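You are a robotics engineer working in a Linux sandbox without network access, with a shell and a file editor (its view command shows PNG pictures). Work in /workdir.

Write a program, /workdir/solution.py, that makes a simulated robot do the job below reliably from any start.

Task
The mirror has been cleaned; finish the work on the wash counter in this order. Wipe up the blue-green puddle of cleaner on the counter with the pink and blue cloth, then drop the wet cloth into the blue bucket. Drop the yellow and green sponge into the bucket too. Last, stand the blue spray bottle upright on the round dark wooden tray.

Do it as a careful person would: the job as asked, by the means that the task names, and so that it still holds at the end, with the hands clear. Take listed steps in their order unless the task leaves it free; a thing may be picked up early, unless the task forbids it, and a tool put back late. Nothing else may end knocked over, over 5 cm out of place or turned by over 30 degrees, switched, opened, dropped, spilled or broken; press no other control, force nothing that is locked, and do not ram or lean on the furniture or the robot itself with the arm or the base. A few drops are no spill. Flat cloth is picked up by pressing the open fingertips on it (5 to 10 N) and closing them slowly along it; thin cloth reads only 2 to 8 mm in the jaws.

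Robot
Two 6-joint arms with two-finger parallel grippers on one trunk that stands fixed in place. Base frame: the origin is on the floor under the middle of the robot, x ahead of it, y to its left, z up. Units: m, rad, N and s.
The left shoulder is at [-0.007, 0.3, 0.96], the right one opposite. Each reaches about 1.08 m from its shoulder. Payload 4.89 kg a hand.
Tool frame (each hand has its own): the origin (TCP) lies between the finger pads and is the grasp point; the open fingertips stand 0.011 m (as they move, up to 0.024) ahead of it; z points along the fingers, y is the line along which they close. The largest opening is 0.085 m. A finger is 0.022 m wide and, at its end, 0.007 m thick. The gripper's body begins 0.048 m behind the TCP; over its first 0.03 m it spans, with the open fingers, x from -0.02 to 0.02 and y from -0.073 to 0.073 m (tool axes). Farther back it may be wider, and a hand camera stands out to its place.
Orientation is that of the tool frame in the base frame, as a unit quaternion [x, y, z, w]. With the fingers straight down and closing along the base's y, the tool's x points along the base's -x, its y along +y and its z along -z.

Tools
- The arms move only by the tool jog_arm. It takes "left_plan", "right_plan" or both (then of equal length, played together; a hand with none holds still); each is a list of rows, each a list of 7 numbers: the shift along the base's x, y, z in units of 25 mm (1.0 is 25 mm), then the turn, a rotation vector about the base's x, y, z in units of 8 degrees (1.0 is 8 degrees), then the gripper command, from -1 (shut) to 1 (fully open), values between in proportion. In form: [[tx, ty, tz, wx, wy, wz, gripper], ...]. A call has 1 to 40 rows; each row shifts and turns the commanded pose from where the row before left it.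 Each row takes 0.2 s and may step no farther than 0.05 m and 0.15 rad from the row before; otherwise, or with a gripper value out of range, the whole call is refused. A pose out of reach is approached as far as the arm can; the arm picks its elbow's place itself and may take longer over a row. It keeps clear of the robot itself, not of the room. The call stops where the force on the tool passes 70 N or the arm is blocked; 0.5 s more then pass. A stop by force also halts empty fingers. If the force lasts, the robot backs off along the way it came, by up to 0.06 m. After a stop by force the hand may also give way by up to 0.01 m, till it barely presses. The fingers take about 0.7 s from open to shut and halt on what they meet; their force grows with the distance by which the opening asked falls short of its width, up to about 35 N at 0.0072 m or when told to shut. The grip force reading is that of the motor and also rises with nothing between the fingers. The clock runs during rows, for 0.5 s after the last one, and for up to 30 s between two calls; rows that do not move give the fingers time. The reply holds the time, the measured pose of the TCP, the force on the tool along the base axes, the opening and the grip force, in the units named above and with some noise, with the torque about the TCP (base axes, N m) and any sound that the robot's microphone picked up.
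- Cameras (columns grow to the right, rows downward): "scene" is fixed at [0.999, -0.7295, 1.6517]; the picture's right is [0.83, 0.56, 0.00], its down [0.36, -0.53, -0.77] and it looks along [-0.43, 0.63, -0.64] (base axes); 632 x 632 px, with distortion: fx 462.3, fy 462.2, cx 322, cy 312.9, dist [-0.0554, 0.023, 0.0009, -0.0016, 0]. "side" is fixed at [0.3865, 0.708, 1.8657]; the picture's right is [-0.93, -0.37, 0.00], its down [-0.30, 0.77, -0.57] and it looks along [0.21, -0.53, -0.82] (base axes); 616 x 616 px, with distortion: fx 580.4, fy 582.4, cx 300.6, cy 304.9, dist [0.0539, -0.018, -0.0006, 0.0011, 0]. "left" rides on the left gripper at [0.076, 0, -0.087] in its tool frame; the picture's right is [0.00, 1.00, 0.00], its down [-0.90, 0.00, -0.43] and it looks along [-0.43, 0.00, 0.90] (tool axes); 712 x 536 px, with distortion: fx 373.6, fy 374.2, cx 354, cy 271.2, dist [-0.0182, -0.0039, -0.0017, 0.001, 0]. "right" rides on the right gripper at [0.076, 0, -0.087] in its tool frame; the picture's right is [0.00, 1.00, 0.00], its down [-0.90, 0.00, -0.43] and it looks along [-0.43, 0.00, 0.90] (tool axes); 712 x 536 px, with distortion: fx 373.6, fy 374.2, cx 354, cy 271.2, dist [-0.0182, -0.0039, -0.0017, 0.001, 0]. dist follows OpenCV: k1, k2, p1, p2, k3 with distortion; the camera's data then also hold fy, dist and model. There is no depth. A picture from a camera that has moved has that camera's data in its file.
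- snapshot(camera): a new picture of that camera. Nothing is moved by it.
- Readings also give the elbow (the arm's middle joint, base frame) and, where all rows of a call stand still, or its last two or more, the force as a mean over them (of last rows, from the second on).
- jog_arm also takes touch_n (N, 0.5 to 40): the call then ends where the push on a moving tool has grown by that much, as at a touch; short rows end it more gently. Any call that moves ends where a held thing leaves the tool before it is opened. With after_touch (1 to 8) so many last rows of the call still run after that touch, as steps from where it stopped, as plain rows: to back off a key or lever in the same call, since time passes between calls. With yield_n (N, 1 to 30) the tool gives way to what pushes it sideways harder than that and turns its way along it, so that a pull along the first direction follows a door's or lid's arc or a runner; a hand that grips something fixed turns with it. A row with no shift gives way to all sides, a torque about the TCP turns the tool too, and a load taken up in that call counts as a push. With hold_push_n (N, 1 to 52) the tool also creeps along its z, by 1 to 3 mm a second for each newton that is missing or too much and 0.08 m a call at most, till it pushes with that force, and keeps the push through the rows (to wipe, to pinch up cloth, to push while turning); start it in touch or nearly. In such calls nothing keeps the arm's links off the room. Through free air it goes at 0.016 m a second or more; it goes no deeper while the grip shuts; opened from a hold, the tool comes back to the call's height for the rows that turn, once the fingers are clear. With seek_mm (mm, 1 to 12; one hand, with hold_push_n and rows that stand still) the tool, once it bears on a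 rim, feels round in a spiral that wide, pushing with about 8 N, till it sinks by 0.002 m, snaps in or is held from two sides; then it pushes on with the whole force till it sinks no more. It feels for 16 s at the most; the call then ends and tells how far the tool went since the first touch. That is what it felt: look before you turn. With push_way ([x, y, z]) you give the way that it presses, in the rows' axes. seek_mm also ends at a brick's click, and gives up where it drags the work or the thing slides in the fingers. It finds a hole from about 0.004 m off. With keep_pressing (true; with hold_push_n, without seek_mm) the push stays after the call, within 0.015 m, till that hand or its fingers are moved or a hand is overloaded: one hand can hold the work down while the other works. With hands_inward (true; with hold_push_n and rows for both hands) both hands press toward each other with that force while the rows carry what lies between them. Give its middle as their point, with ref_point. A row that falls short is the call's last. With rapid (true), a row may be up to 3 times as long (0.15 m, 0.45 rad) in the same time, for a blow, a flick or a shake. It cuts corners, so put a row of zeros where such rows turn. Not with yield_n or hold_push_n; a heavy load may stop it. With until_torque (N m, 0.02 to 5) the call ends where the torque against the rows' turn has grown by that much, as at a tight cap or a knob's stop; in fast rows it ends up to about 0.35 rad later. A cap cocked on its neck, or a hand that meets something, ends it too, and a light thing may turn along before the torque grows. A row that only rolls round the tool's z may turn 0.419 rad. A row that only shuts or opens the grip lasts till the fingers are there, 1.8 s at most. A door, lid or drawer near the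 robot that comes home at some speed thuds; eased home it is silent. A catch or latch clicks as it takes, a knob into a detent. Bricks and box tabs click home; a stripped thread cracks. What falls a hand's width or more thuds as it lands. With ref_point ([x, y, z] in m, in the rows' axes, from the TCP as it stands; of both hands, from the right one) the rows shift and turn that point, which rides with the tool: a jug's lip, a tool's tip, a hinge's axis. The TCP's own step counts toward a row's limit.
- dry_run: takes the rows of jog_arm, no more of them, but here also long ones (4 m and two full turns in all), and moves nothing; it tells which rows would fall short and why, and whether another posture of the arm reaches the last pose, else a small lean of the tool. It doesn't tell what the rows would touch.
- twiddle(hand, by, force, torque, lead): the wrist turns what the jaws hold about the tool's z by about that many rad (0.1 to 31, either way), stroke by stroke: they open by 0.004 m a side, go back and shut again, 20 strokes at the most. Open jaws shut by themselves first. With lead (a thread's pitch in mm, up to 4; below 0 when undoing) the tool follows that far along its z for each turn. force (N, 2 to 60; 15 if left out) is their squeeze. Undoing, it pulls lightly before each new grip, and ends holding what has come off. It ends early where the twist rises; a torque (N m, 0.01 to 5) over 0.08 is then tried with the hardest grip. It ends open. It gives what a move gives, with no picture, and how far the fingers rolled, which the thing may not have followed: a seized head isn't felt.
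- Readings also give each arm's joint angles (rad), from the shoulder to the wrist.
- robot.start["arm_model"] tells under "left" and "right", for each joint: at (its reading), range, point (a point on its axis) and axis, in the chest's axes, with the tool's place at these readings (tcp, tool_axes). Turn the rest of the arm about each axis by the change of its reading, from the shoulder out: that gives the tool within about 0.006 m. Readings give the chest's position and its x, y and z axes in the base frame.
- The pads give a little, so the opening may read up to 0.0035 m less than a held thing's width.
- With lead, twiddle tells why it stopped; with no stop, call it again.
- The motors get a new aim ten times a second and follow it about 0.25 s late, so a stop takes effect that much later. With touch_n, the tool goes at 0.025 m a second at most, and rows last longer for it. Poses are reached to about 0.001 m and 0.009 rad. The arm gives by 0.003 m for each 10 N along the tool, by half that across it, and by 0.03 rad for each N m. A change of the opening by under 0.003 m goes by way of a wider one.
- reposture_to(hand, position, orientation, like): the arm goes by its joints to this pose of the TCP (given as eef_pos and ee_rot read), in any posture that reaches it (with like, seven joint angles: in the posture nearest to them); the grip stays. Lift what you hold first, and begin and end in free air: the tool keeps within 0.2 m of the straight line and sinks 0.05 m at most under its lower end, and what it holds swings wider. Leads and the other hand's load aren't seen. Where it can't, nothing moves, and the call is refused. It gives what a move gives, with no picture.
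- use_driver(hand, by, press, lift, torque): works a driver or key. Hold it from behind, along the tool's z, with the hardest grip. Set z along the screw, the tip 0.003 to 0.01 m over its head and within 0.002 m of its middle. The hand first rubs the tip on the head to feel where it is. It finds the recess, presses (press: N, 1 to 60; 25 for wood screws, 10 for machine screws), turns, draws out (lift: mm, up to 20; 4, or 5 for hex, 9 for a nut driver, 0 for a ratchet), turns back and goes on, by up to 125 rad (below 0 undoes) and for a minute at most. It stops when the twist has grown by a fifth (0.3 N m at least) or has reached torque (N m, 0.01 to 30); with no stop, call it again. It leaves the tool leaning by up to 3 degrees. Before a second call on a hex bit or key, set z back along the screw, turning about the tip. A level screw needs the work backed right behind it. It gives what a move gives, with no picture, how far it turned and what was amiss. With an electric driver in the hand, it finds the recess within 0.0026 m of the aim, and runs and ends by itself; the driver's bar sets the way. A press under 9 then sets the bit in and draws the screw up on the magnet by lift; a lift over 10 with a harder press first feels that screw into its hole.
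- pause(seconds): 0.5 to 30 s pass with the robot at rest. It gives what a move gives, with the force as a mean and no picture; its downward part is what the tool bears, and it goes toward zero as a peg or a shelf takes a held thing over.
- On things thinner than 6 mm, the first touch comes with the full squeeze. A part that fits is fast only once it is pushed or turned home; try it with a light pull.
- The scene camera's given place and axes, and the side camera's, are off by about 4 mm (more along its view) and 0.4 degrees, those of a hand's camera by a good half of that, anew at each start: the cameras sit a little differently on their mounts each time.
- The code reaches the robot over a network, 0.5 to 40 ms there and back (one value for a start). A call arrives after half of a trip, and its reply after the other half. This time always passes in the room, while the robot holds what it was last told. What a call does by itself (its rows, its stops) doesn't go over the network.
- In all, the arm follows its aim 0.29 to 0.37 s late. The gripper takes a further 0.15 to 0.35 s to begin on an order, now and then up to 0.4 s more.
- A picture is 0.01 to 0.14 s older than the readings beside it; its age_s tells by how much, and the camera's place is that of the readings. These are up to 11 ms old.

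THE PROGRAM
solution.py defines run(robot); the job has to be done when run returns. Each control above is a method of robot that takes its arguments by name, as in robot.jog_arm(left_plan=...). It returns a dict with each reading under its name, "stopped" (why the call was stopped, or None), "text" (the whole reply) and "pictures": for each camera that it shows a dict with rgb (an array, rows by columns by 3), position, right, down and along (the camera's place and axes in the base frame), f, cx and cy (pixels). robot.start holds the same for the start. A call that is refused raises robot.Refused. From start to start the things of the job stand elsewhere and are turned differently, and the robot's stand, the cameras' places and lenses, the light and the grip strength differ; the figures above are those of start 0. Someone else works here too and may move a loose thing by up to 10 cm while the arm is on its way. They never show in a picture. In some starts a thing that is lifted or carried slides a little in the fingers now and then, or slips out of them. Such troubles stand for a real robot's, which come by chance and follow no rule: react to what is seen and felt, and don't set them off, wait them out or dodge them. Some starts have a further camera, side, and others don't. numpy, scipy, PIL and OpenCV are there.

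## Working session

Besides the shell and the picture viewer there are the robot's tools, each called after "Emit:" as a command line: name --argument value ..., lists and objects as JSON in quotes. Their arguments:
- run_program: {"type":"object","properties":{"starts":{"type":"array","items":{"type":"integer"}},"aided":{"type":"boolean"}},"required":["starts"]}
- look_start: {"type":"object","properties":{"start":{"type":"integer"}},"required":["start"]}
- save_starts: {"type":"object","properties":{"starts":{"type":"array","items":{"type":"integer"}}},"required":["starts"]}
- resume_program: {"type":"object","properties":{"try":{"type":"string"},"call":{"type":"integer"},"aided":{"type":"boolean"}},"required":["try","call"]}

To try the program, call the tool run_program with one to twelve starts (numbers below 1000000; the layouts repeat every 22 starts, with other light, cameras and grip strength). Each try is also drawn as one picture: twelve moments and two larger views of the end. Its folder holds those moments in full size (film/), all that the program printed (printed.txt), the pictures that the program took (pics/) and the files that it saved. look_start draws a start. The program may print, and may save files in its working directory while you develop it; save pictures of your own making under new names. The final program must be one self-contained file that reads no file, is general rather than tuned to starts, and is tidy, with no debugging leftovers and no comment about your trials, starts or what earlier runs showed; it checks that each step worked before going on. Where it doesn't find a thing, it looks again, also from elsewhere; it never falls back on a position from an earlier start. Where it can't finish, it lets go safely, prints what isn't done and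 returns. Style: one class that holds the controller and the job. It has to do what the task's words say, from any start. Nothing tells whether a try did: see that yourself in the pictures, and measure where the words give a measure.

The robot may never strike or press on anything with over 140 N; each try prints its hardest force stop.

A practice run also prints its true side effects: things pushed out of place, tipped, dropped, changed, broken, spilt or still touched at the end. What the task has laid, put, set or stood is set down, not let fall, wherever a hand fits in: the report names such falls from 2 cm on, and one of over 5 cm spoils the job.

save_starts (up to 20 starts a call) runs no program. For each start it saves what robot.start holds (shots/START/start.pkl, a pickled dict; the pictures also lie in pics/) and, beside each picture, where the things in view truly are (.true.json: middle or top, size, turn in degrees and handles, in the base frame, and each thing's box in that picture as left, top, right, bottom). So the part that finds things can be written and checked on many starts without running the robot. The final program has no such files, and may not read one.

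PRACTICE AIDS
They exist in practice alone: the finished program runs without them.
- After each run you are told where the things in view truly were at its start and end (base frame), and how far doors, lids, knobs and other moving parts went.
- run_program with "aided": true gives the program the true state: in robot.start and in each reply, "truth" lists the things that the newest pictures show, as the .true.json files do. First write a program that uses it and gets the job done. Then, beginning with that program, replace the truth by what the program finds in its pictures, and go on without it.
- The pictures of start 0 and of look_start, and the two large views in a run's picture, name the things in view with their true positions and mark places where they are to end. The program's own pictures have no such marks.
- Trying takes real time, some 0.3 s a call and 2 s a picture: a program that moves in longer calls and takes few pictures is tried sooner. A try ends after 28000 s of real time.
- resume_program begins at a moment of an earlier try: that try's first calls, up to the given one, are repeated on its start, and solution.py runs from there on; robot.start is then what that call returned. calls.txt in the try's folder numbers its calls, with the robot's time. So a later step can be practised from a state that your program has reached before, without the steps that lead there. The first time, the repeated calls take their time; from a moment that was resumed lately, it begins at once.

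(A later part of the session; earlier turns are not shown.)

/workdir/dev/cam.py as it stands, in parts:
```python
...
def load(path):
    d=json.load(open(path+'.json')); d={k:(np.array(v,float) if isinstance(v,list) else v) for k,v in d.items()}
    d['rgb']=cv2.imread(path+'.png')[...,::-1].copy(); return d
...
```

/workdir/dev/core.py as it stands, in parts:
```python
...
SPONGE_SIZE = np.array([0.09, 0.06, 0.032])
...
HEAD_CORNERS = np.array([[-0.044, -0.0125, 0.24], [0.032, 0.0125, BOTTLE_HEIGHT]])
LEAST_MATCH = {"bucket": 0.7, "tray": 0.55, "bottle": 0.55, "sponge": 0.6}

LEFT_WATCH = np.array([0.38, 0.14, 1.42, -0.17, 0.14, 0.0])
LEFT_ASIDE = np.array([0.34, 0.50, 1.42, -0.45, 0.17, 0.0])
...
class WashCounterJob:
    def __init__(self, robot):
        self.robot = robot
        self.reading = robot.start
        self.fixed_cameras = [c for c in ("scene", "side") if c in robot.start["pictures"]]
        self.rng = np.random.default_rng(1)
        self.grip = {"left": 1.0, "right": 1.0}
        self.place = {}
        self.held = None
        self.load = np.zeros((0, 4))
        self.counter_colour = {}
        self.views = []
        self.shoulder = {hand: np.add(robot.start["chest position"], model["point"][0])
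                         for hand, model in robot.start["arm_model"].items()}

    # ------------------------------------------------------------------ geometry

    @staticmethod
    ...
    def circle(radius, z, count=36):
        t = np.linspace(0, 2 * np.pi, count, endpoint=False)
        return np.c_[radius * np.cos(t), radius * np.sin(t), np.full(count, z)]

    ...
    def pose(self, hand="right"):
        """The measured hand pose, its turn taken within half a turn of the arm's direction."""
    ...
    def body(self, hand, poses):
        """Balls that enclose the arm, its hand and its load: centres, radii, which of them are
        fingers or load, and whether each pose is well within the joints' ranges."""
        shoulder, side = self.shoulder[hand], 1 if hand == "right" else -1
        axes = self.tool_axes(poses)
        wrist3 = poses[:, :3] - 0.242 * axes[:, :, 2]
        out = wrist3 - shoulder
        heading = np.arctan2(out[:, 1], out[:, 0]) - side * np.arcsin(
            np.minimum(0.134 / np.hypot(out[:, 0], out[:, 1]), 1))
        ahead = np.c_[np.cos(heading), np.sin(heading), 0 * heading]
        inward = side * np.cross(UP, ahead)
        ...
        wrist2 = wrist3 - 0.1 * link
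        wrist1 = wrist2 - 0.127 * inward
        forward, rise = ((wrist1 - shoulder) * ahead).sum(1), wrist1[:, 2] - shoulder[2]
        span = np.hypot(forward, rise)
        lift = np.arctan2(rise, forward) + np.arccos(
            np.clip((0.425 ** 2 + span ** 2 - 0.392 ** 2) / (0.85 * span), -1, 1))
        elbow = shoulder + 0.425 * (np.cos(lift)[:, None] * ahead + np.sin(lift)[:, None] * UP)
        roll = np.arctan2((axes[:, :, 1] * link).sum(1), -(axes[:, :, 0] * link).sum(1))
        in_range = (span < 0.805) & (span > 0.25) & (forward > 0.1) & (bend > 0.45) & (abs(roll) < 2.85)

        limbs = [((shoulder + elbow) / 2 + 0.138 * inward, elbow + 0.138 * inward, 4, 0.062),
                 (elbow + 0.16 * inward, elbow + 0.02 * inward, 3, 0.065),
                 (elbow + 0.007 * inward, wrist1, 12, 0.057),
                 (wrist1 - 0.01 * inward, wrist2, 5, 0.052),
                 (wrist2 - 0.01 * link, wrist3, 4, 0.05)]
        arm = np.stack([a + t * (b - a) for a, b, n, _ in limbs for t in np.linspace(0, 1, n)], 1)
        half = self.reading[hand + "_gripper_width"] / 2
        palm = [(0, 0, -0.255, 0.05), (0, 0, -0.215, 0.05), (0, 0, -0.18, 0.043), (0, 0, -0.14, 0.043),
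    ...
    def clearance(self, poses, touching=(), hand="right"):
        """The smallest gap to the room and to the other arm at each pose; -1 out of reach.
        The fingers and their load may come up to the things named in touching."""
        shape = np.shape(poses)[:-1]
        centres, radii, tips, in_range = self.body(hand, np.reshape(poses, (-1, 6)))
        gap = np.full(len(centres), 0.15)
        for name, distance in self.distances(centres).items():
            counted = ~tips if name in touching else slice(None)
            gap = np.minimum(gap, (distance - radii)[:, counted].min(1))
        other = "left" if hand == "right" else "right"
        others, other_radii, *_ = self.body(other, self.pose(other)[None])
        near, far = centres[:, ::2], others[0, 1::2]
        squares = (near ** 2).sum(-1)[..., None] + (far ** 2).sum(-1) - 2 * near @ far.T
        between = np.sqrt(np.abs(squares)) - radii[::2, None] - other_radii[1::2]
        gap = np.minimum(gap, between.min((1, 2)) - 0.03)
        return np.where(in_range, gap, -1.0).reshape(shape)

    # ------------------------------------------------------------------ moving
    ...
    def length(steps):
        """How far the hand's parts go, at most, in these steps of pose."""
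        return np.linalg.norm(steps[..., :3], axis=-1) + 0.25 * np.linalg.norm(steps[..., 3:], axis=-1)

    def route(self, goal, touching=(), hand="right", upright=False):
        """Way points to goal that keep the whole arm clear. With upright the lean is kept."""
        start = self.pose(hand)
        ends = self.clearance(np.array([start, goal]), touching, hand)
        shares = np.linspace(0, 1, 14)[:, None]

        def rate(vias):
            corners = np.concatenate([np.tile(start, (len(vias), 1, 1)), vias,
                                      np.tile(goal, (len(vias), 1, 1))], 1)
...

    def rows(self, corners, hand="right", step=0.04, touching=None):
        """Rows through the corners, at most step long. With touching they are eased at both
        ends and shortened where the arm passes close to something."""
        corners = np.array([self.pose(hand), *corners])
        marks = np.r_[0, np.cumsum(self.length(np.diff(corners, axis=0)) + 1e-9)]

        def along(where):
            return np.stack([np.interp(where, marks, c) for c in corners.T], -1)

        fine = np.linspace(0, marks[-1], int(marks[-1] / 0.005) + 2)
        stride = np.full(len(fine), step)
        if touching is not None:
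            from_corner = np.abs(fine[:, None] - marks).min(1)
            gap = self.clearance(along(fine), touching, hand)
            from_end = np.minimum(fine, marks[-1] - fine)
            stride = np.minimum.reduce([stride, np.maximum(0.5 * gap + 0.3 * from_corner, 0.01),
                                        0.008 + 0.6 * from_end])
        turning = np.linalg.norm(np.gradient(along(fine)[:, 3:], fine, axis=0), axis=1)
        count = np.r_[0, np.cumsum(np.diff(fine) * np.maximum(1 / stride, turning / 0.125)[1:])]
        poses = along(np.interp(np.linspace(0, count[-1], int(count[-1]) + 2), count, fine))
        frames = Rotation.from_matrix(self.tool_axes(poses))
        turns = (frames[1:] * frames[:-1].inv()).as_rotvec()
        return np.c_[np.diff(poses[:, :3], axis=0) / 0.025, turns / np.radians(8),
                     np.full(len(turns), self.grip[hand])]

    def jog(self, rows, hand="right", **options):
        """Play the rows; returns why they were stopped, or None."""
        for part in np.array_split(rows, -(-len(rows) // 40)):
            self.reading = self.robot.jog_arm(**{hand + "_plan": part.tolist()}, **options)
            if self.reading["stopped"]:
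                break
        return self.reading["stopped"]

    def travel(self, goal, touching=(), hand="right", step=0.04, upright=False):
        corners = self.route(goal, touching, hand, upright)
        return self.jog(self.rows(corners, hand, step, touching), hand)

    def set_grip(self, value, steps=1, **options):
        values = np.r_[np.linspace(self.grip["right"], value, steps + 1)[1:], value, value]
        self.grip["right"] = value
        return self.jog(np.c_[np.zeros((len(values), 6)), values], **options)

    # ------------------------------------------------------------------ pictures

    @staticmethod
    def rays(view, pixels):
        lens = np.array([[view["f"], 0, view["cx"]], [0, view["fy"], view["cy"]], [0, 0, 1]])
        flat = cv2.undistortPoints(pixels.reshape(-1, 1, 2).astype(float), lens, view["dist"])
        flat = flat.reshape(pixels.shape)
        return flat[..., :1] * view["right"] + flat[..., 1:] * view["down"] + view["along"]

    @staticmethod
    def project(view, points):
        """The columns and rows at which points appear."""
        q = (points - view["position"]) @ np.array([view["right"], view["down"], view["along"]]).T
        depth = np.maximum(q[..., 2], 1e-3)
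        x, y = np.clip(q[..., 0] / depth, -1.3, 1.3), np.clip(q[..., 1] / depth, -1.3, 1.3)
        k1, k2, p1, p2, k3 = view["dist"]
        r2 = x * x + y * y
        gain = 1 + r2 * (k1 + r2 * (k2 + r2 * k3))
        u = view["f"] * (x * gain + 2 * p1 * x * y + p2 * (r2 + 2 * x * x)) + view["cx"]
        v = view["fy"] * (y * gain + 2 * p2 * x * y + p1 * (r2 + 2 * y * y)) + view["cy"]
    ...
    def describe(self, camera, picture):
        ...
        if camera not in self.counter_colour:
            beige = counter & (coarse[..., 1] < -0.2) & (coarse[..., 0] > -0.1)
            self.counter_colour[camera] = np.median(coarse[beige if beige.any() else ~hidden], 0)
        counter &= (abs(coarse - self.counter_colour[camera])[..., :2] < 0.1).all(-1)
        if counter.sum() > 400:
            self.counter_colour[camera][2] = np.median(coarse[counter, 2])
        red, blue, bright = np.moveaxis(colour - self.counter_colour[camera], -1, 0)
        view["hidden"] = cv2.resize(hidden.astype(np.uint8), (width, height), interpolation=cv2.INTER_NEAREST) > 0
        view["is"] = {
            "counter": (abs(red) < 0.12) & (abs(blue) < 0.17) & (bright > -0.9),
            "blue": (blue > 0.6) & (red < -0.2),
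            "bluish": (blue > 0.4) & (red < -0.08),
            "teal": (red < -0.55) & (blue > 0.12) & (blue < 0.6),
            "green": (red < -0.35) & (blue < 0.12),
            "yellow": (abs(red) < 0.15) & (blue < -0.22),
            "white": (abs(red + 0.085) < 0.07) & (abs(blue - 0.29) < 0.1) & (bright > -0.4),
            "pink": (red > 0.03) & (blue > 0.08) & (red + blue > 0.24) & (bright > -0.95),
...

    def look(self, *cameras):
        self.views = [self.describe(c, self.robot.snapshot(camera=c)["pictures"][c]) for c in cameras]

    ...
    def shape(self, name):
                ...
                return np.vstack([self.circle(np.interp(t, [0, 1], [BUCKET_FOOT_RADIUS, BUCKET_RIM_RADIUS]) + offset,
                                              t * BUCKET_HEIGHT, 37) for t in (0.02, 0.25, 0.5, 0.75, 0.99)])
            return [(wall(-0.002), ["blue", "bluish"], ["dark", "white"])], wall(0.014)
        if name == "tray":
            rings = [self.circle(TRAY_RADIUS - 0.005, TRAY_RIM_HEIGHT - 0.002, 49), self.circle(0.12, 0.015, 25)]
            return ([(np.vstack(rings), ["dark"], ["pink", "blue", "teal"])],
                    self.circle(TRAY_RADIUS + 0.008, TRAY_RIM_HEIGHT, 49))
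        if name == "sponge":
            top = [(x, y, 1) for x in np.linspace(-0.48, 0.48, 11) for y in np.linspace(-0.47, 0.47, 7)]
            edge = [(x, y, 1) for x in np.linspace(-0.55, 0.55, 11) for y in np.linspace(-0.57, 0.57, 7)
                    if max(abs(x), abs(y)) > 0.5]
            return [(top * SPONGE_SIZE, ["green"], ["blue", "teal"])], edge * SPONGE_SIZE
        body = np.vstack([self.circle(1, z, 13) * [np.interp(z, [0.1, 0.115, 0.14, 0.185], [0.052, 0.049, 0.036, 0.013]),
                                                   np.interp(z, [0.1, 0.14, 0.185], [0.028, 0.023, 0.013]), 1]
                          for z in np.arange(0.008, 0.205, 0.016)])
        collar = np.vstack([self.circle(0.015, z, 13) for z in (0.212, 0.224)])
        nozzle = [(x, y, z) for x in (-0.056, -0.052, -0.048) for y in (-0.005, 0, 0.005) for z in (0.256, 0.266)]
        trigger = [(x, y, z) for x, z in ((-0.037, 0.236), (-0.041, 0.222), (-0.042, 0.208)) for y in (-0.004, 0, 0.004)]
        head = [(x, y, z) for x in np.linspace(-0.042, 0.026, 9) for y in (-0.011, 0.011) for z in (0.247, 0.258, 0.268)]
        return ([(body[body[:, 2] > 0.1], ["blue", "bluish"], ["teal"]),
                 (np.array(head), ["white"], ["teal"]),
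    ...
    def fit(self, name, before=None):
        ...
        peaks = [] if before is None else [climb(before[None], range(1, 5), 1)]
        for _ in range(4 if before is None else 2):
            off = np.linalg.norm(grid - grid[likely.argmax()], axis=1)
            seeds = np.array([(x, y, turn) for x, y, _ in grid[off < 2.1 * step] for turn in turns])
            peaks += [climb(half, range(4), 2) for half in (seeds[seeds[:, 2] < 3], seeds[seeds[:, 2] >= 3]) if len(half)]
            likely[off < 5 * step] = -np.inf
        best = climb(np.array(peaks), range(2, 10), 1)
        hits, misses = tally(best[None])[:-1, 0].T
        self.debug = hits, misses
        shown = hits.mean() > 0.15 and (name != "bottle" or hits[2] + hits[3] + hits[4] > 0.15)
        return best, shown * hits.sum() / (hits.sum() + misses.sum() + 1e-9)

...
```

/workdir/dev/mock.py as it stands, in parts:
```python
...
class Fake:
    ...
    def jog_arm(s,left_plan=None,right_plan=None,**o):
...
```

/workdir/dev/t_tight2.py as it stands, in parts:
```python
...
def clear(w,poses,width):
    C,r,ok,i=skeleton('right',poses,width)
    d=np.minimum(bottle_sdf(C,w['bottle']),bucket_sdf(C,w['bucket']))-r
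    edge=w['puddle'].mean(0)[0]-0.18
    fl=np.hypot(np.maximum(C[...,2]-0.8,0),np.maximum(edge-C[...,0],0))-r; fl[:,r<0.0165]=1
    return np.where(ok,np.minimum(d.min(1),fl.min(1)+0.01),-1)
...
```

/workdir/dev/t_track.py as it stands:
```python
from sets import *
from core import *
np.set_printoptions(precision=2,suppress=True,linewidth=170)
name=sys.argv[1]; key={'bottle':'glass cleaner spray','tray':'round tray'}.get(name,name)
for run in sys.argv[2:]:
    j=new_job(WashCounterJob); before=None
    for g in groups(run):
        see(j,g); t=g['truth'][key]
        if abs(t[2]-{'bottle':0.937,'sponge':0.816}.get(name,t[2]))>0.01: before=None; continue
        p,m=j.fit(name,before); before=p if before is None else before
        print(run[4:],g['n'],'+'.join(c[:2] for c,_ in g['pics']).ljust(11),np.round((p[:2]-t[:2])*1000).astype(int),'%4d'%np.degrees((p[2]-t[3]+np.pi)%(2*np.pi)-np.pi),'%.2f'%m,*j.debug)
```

View /workdir/view/a.png

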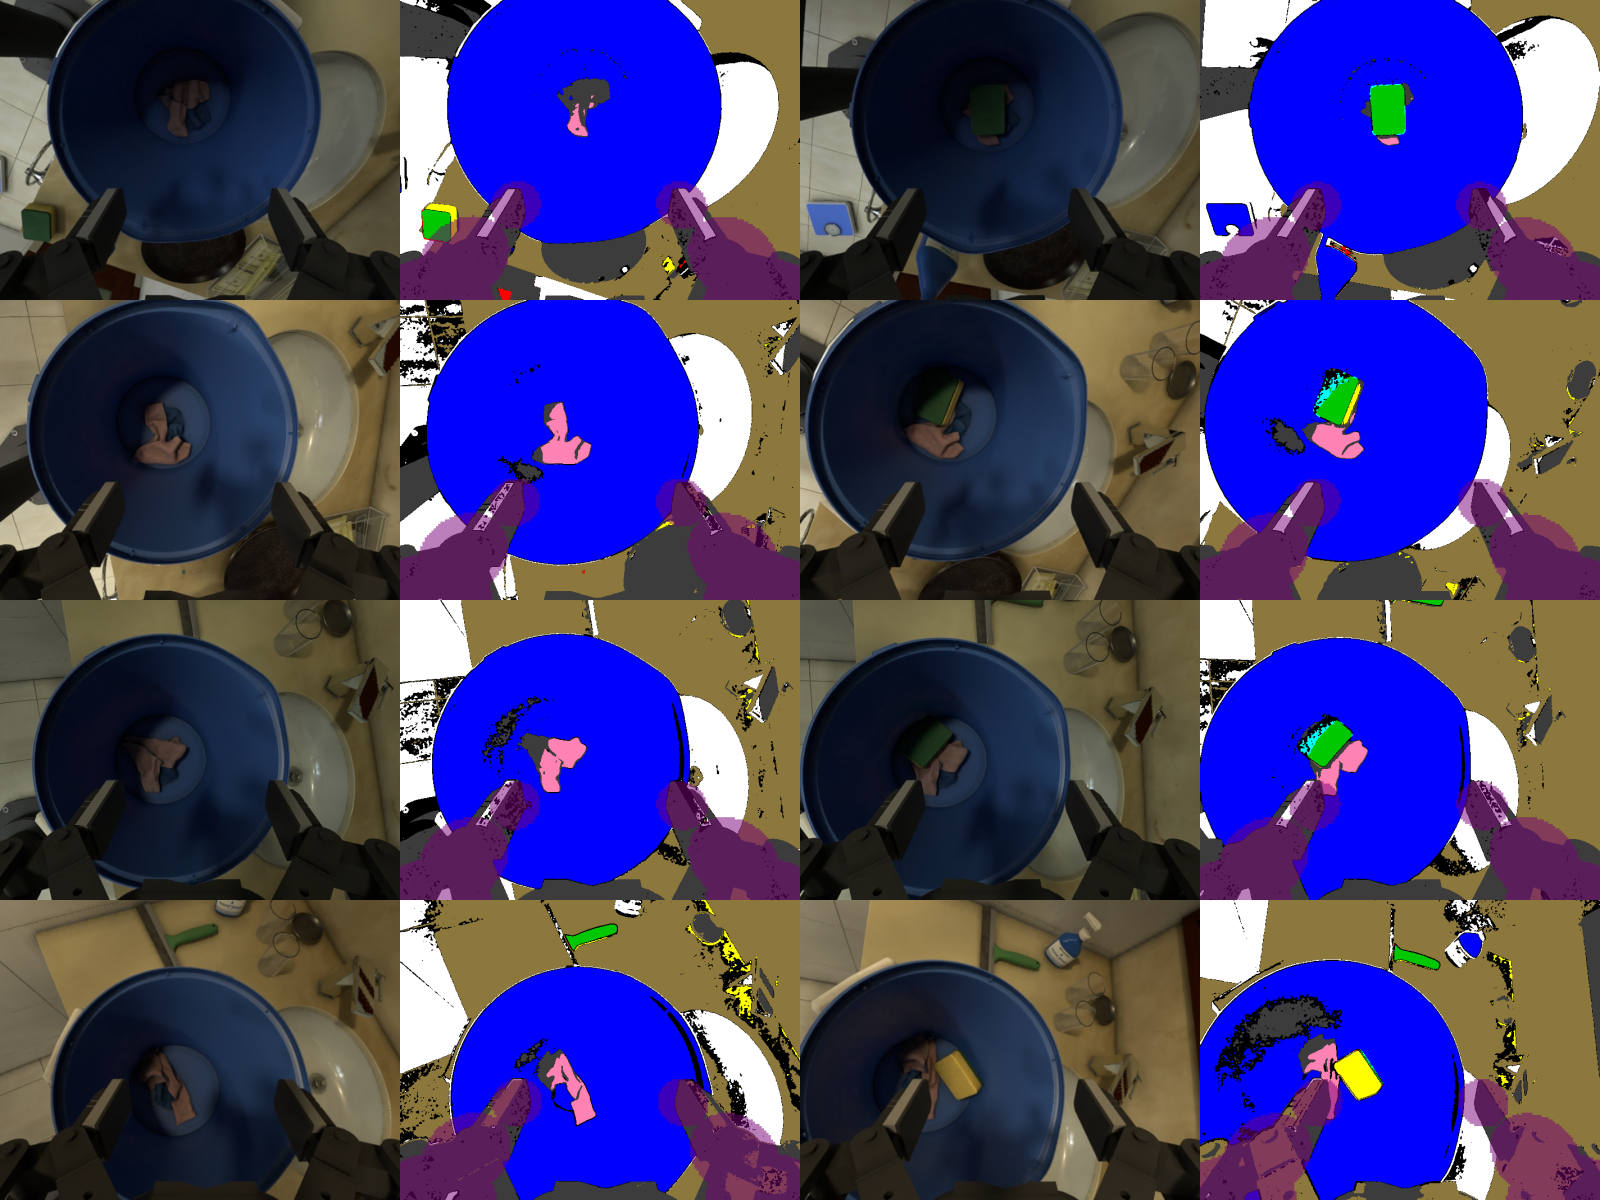

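```bash
cd /workdir && cp dev/core.py dev/core_v1.py && cp dev/job.py dev/job_v1.py && python3 - <<'E'
s=open('dev/core.py').read()
def rep(a,b,n=1):
    global s
    assert s.count(a)>=1,a
    s=s.replace(a,b)
rep('''        fingers or load, and whether each pose is well within the joints' ranges."""''','''        fingers or load, and how far each pose is within the joints' ranges, scaled like a gap."""''')
rep('''        in_range = (span < 0.805) & (span > 0.25) & (forward > 0.1) & (bend > 0.45) & (abs(roll) < 2.85)
''','''        roll += 2 * np.pi * np.round((side * (heading - poses[:, 3]) - roll) / (2 * np.pi))
        in_range = np.minimum.reduce([3 * (0.81 - span), span - 0.22, forward - 0.07,
                                      0.2 * (bend - 0.3), 0.2 * (3.0 - abs(roll))])
''')
rep('''        """The smallest gap to the room and to the other arm at each pose; -1 out of reach.
''','''        """The smallest gap to the room, the other arm and the joints' limits at each pose.
''')
rep('''        gap = np.full(len(centres), 0.15)
''','''        gap = np.minimum(in_range, 0.15)
''')
rep('''        gap = np.minimum(gap, between.min((1, 2)) - 0.03)
        return np.where(in_range, gap, -1.0).reshape(shape)
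''','''        return np.minimum(gap, between.min((1, 2)) - 0.03).reshape(shape)
''')
old=s[s.index("    def route("):s.index("    def rows(")]
new='''    def route(self, goal, touching=(), hand="right"):
        """Way points to goal that keep the whole arm clear. A load is kept over the stretch of
        counter between the two ends as far as can be."""
        start = self.pose(hand)
        ends = np.maximum(self.clearance(np.array([start, goal]), touching, hand), -0.03)
        shares = np.linspace(0, 1, 16)[:, None]
        loaded = hand == "right" and self.held is not None

        def rate(vias):
            corners = np.concatenate([np.tile(start, (len(vias), 1, 1)), vias,
                                      np.tile(goal, (len(vias), 1, 1))], 1)
            legs = np.diff(corners, axis=1)
            poses = (corners[:, :-1, None] + shares * legs[:, :, None]).reshape(len(vias), -1, 6)
            wanted = np.minimum(ends[0] + 0.2 * self.length(poses - start),
                                ends[1] + 0.2 * self.length(poses - goal))
            gap = self.clearance(poses, touching, hand)
            lack = np.maximum(np.minimum(wanted, 0.05) - gap, 0)
            safe = (gap >= np.minimum(wanted - 0.008, 0.015)).all(1)
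            astray = abs(vias - np.clip(vias, np.minimum(start, goal), np.maximum(start, goal)))[..., :2].sum((1, 2))
            return self.length(legs).sum(1) + 20 * (lack.max(1) + lack.mean(1)) + 5 * ~safe + 2 * loaded * astray, safe

        best = np.array([start + t * (goal - start) for t in (1 / 3, 2 / 3)])
        cost, safe = rate(best[None])
        if safe[0] and cost[0] < self.length(goal - start) + 0.05:
            return [goal]
        spread = np.array([0.09, 0.09, 0.09, 0.3, 0.25, 0.25])
        for round_ in range(24):
            vias = best + self.rng.normal(size=(70, 2, 6)) * spread * 0.7 ** (round_ % 8 / (1 if safe[0] else 2))
            if round_ % 8 == 0:
                progress = self.rng.uniform([[0], [0.6]], [[0.4], [1]], (70, 2, 6))
                vias = start + progress * (goal - start) + 0.4 * (vias - best)
                vias[..., 2] = np.maximum(vias[..., 2], self.rng.uniform(0.95, 1.35, (70, 1)))
            vias[0] = best
            cost, safe = rate(vias)
            best, safe = vias[cost.argmin()], safe[[cost.argmin()]]
            if safe[0] and round_ >= 6:
                return [*best, goal]
        raise RuntimeError("there is no clear way for the arm")

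'''
rep(old,new)
old=s[s.index("    def jog("):s.index("    # ------------------------------------------------------------------ pictures")]
new='''    def jog(self, rows, hand="right", **options):
        """Play the rows. Returns whether they ended at a touch that was asked for, and raises
        if they were stopped otherwise or the hand has lost what it held."""
        for part in np.array_split(rows, -(-len(rows) // 40)):
            self.reading = self.robot.jog_arm(**{hand + "_plan": part.tolist()}, **options)
            if self.held and self.reading["right_gripper_width"] < self.opening() + LEAST_HOLD:
                lost, self.held, self.load = self.held, None, self.load[:0]
                raise RuntimeError(f"the {lost} is not in the fingers")
            if self.reading["stopped"]:
                if "touch_n" in options and "as much as was asked" in self.reading["stopped"]:
                    return True
                raise RuntimeError(self.reading["stopped"])
        return False

    def travel(self, goal, touching=(), hand="right"):
        if self.length(goal - self.pose(hand)) > 0.006:
            self.jog(self.rows(self.route(goal, touching, hand), hand, touching=touching), hand)

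    def feel_towards(self, *corners, force=3):
        """Go slowly through the corners; returns whether a touch ended it."""
        return self.jog(self.rows(corners, step=0.005), touch_n=force)

    def opening(self):
        return (self.grip["right"] + 1) / 2 * WIDEST

    def set_opening(self, width, steps=1, **options):
        value = 2 * width / WIDEST - 1
        values = np.r_[np.linspace(self.grip["right"], value, steps + 1)[1:], value, value]
        self.grip["right"] = value
        self.jog(np.c_[np.zeros((len(values), 6)), values], **options)

    def release(self, steps=1):
        self.held, self.load = None, self.load[:0]
        self.set_opening(WIDEST, steps)

'''
rep(old,new)
rep('''LEAST_MATCH = {"bucket": 0.7, "tray": 0.55, "bottle": 0.55, "sponge": 0.6}
''','''LEAST_MATCH = {"bucket": 0.7, "tray": 0.55, "bottle": 0.55, "sponge": 0.6}
WIDEST, LEAST_HOLD = 0.085, 0.0012
''')
rep('''        self.views = []
''','''        self.views = []
        self.cloth = None
        self.puddle = None
        self.wet = None
        self.released = set()
''')
# colours
old=s[s.index('        view["is"] = {'):s.index("    def look(")]
new='''        colours = view["is"] = {
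            "counter": (abs(red) < 0.12) & (abs(blue) < 0.17) & (bright > -0.9),
            "blue": (blue > 0.6) & (red < -0.2),
            "bluish": (blue > 0.4) & (red < -0.08),
            "teal": (red < -0.55) & (blue > 0.12) & (blue < 0.6),
            "green": (red < -0.35) & (blue < 0.12),
            "yellow": (abs(red) < 0.15) & (blue < -0.22),
            "white": (abs(red + 0.085) < 0.07) & (abs(blue - 0.29) < 0.1) & (bright > -0.4),
            "reddish": (red > 0.03) & (blue > 0.08) & (red + blue > 0.24),
            "dark": (bright < -0.9) & (red > -0.15),
            "puddle": (red < -0.15) & (red > -0.38) & (blue > 0.02) & (blue < 0.3) & (bright > -1.0)}
        colours["pink"] = colours["reddish"] & (bright > -0.95)
        tint = np.clip((blue / 2 - red) * 200 + 128, 0, 255).astype(np.uint8)
        drops = tint > cv2.medianBlur(tint, 25) + 20.0
        solid = np.any([colours[c] for c in ("bluish", "green", "pink", "dark")], 0)
        colours["wet"] = (colours["puddle"] | drops) & ~self.grown(solid, 4)
        colours["dry"] = colours["counter"] & ~self.grown(colours["puddle"] | drops, 2)
        return view

    @staticmethod
    def grown(mask, by):
        return cv2.dilate(mask.astype(np.uint8), cv2.getStructuringElement(cv2.MORPH_ELLIPSE, (2 * by + 1,) * 2)) > 0

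'''
rep(old,new)
rep('''        shown = hits.mean() > 0.15 and (name != "bottle" or hits[2] + hits[3] + hits[4] > 0.15)
''','''        shown = hits.mean() > 0.15 and (name != "bottle" or before is not None or hits[2] + hits[3] > 0.15)
''')
rep('''        self.debug = hits, misses
''','')
old=s[s.index('''            top = [(x, y, 1) for x in np.linspace(-0.48'''):s.index("        body = np.vstack([self.circle(1, z, 13)")]
new='''            block = [(x, y, z) for x in np.linspace(-0.47, 0.47, 9) for y in np.linspace(-0.46, 0.46, 5)
                     for z in (0.06, 0.5, 0.97) if z > 0.9 or max(abs(x), abs(y)) > 0.45]
            edge = [(x, y, z) for x in np.linspace(-0.55, 0.55, 9) for y in np.linspace(-0.57, 0.57, 5)
                    for z in (0, 0.5, 1) if max(abs(x), abs(y)) > 0.5]
            return [(block * SPONGE_SIZE, ["green", "yellow"], ["blue", "teal", "pink"])], edge * SPONGE_SIZE
'''
rep(old,new)
open('dev/core.py','w').write(s)
E
python3 dev/t_per.py right left; cd dev; sed -i 's/,\*j.debug)/)/' t_track.py; python3 t_track.py sponge 008_start15 008_start16 008_start2 008_start9 008_start13 | awk '{printf "%s | ", $0; if (NR%3==0) print ""}'
```

```text
 0 | bot   0  -2  -4 0.68 | buc  -3  -5   0 0.99 | tra   1  -3   0 0.76 | spo   4   1   3 0.85 2.0s
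 7 | bot  -3   0   2 0.82 | buc  -2  -1   0 1.00 | tra  -2  -1   0 0.79 | spo   1  -2  -1 0.89 1.6s
13 | bot   0   0   1 0.77 | buc   0  -5   0 0.99 | tra   0   0   0 0.86 | spo   4  -2  -1 0.95 2.1s
19 | bot   0  -2   2 0.85 | buc  -5  -4   0 1.00 | tra  -1   0   0 0.86 | spo   1  -1   1 0.90 2.1s
start15 3 ri+le       [-5  3]  124 0.89 | start15 6 ri+le+sc    [-6  2]  123 0.91 | start15 19 le+ri+sc+si [-6  0]  122 0.90 | 
start15 29 le+ri+sc+si [-6  1]  123 0.90 | start15 35 le+sc       [-6  4]  124 0.86 | start15 40 ri+le+sc+si [-6  2]  122 0.85 | 
start15 45 ri+sc       [-3  5]  127 0.97 | start15 48 ri          [-4  4]  126 1.00 | start15 50 ri          [-3  4]  124 0.96 | 
start16 3 ri+le       [ 2 -3]   12 0.92 | start16 6 ri+le+sc    [ 3 -2]   12 0.92 | start16 19 le+ri+sc+si [ 2 -1]   14 0.92 | 
start16 29 le+ri+sc+si [ 3 -2]   13 0.92 | start16 39 le+ri+sc+si [ 2 -2]   13 0.90 | start16 45 le+sc       [ 1 -4]   12 0.88 | 
start16 50 ri+le+sc+si [ 0 -3]   13 0.87 | start16 55 ri+sc       [ 1 -4]   12 0.95 | start16 58 ri          [-3 -2]   12 1.00 | 
start16 60 ri          [-2 -3]   12 0.99 | start2 3 ri+le       [1 5]   12 0.88 | start2 6 ri+le+sc    [2 7]   12 0.91 | 
start2 19 le+ri+sc+si [1 7]   13 0.92 | start2 29 le+ri+sc+si [1 6]   12 0.91 | start2 35 le+sc       [2 8]   12 0.86 | 
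start2 40 ri+le+sc+si [1 6]   12 0.86 | start2 45 ri+sc       [-4 -1]   12 0.98 | start2 48 ri          [-4  0]   12 1.00 | 
start2 50 ri          [-1  0]   10 1.00 | start9 3 ri+le       [-2  2]   87 0.85 | start9 6 ri+le+sc    [-3  3]   85 0.91 | 
start9 19 le+ri+sc+si [1 1]   86 0.73 | start9 29 le+ri+sc+si [-1  2]   88 0.74 | start9 39 le+ri+sc+si [-4  1]   87 0.85 | 
start9 45 le+sc       [-4  4]   85 0.89 | start9 50 ri+le+sc+si [-3  4]   86 0.87 | start9 55 ri+sc       [0 0]   86 0.97 | 
start9 58 ri          [-1 -4]   88 1.00 | start9 60 ri          [ 1 -3]   86 0.99 | start13 3 ri+le       [ 5 -2]  109 0.97 | 
start13 6 ri+le+sc    [ 5 -3]  109 0.93 | start13 19 le+ri+sc+si [ 0 -2]  110 0.91 | start13 29 le+ri+sc+si [ 4 -2]  108 0.90 | 
start13 39 le+ri+sc+si [ 5 -2]  109 0.92 | start13 45 le+sc       [ 3 -5]  108 0.91 | start13 50 ri+le+sc+si [ 3 -4]  108 0.92 | 
start13 55 ri+sc       [ 0 -3]  111 0.97 | start13 58 ri          [0 0]  110 1.00 | start13 60 ri          [0 1]  111 1.00 | 
```

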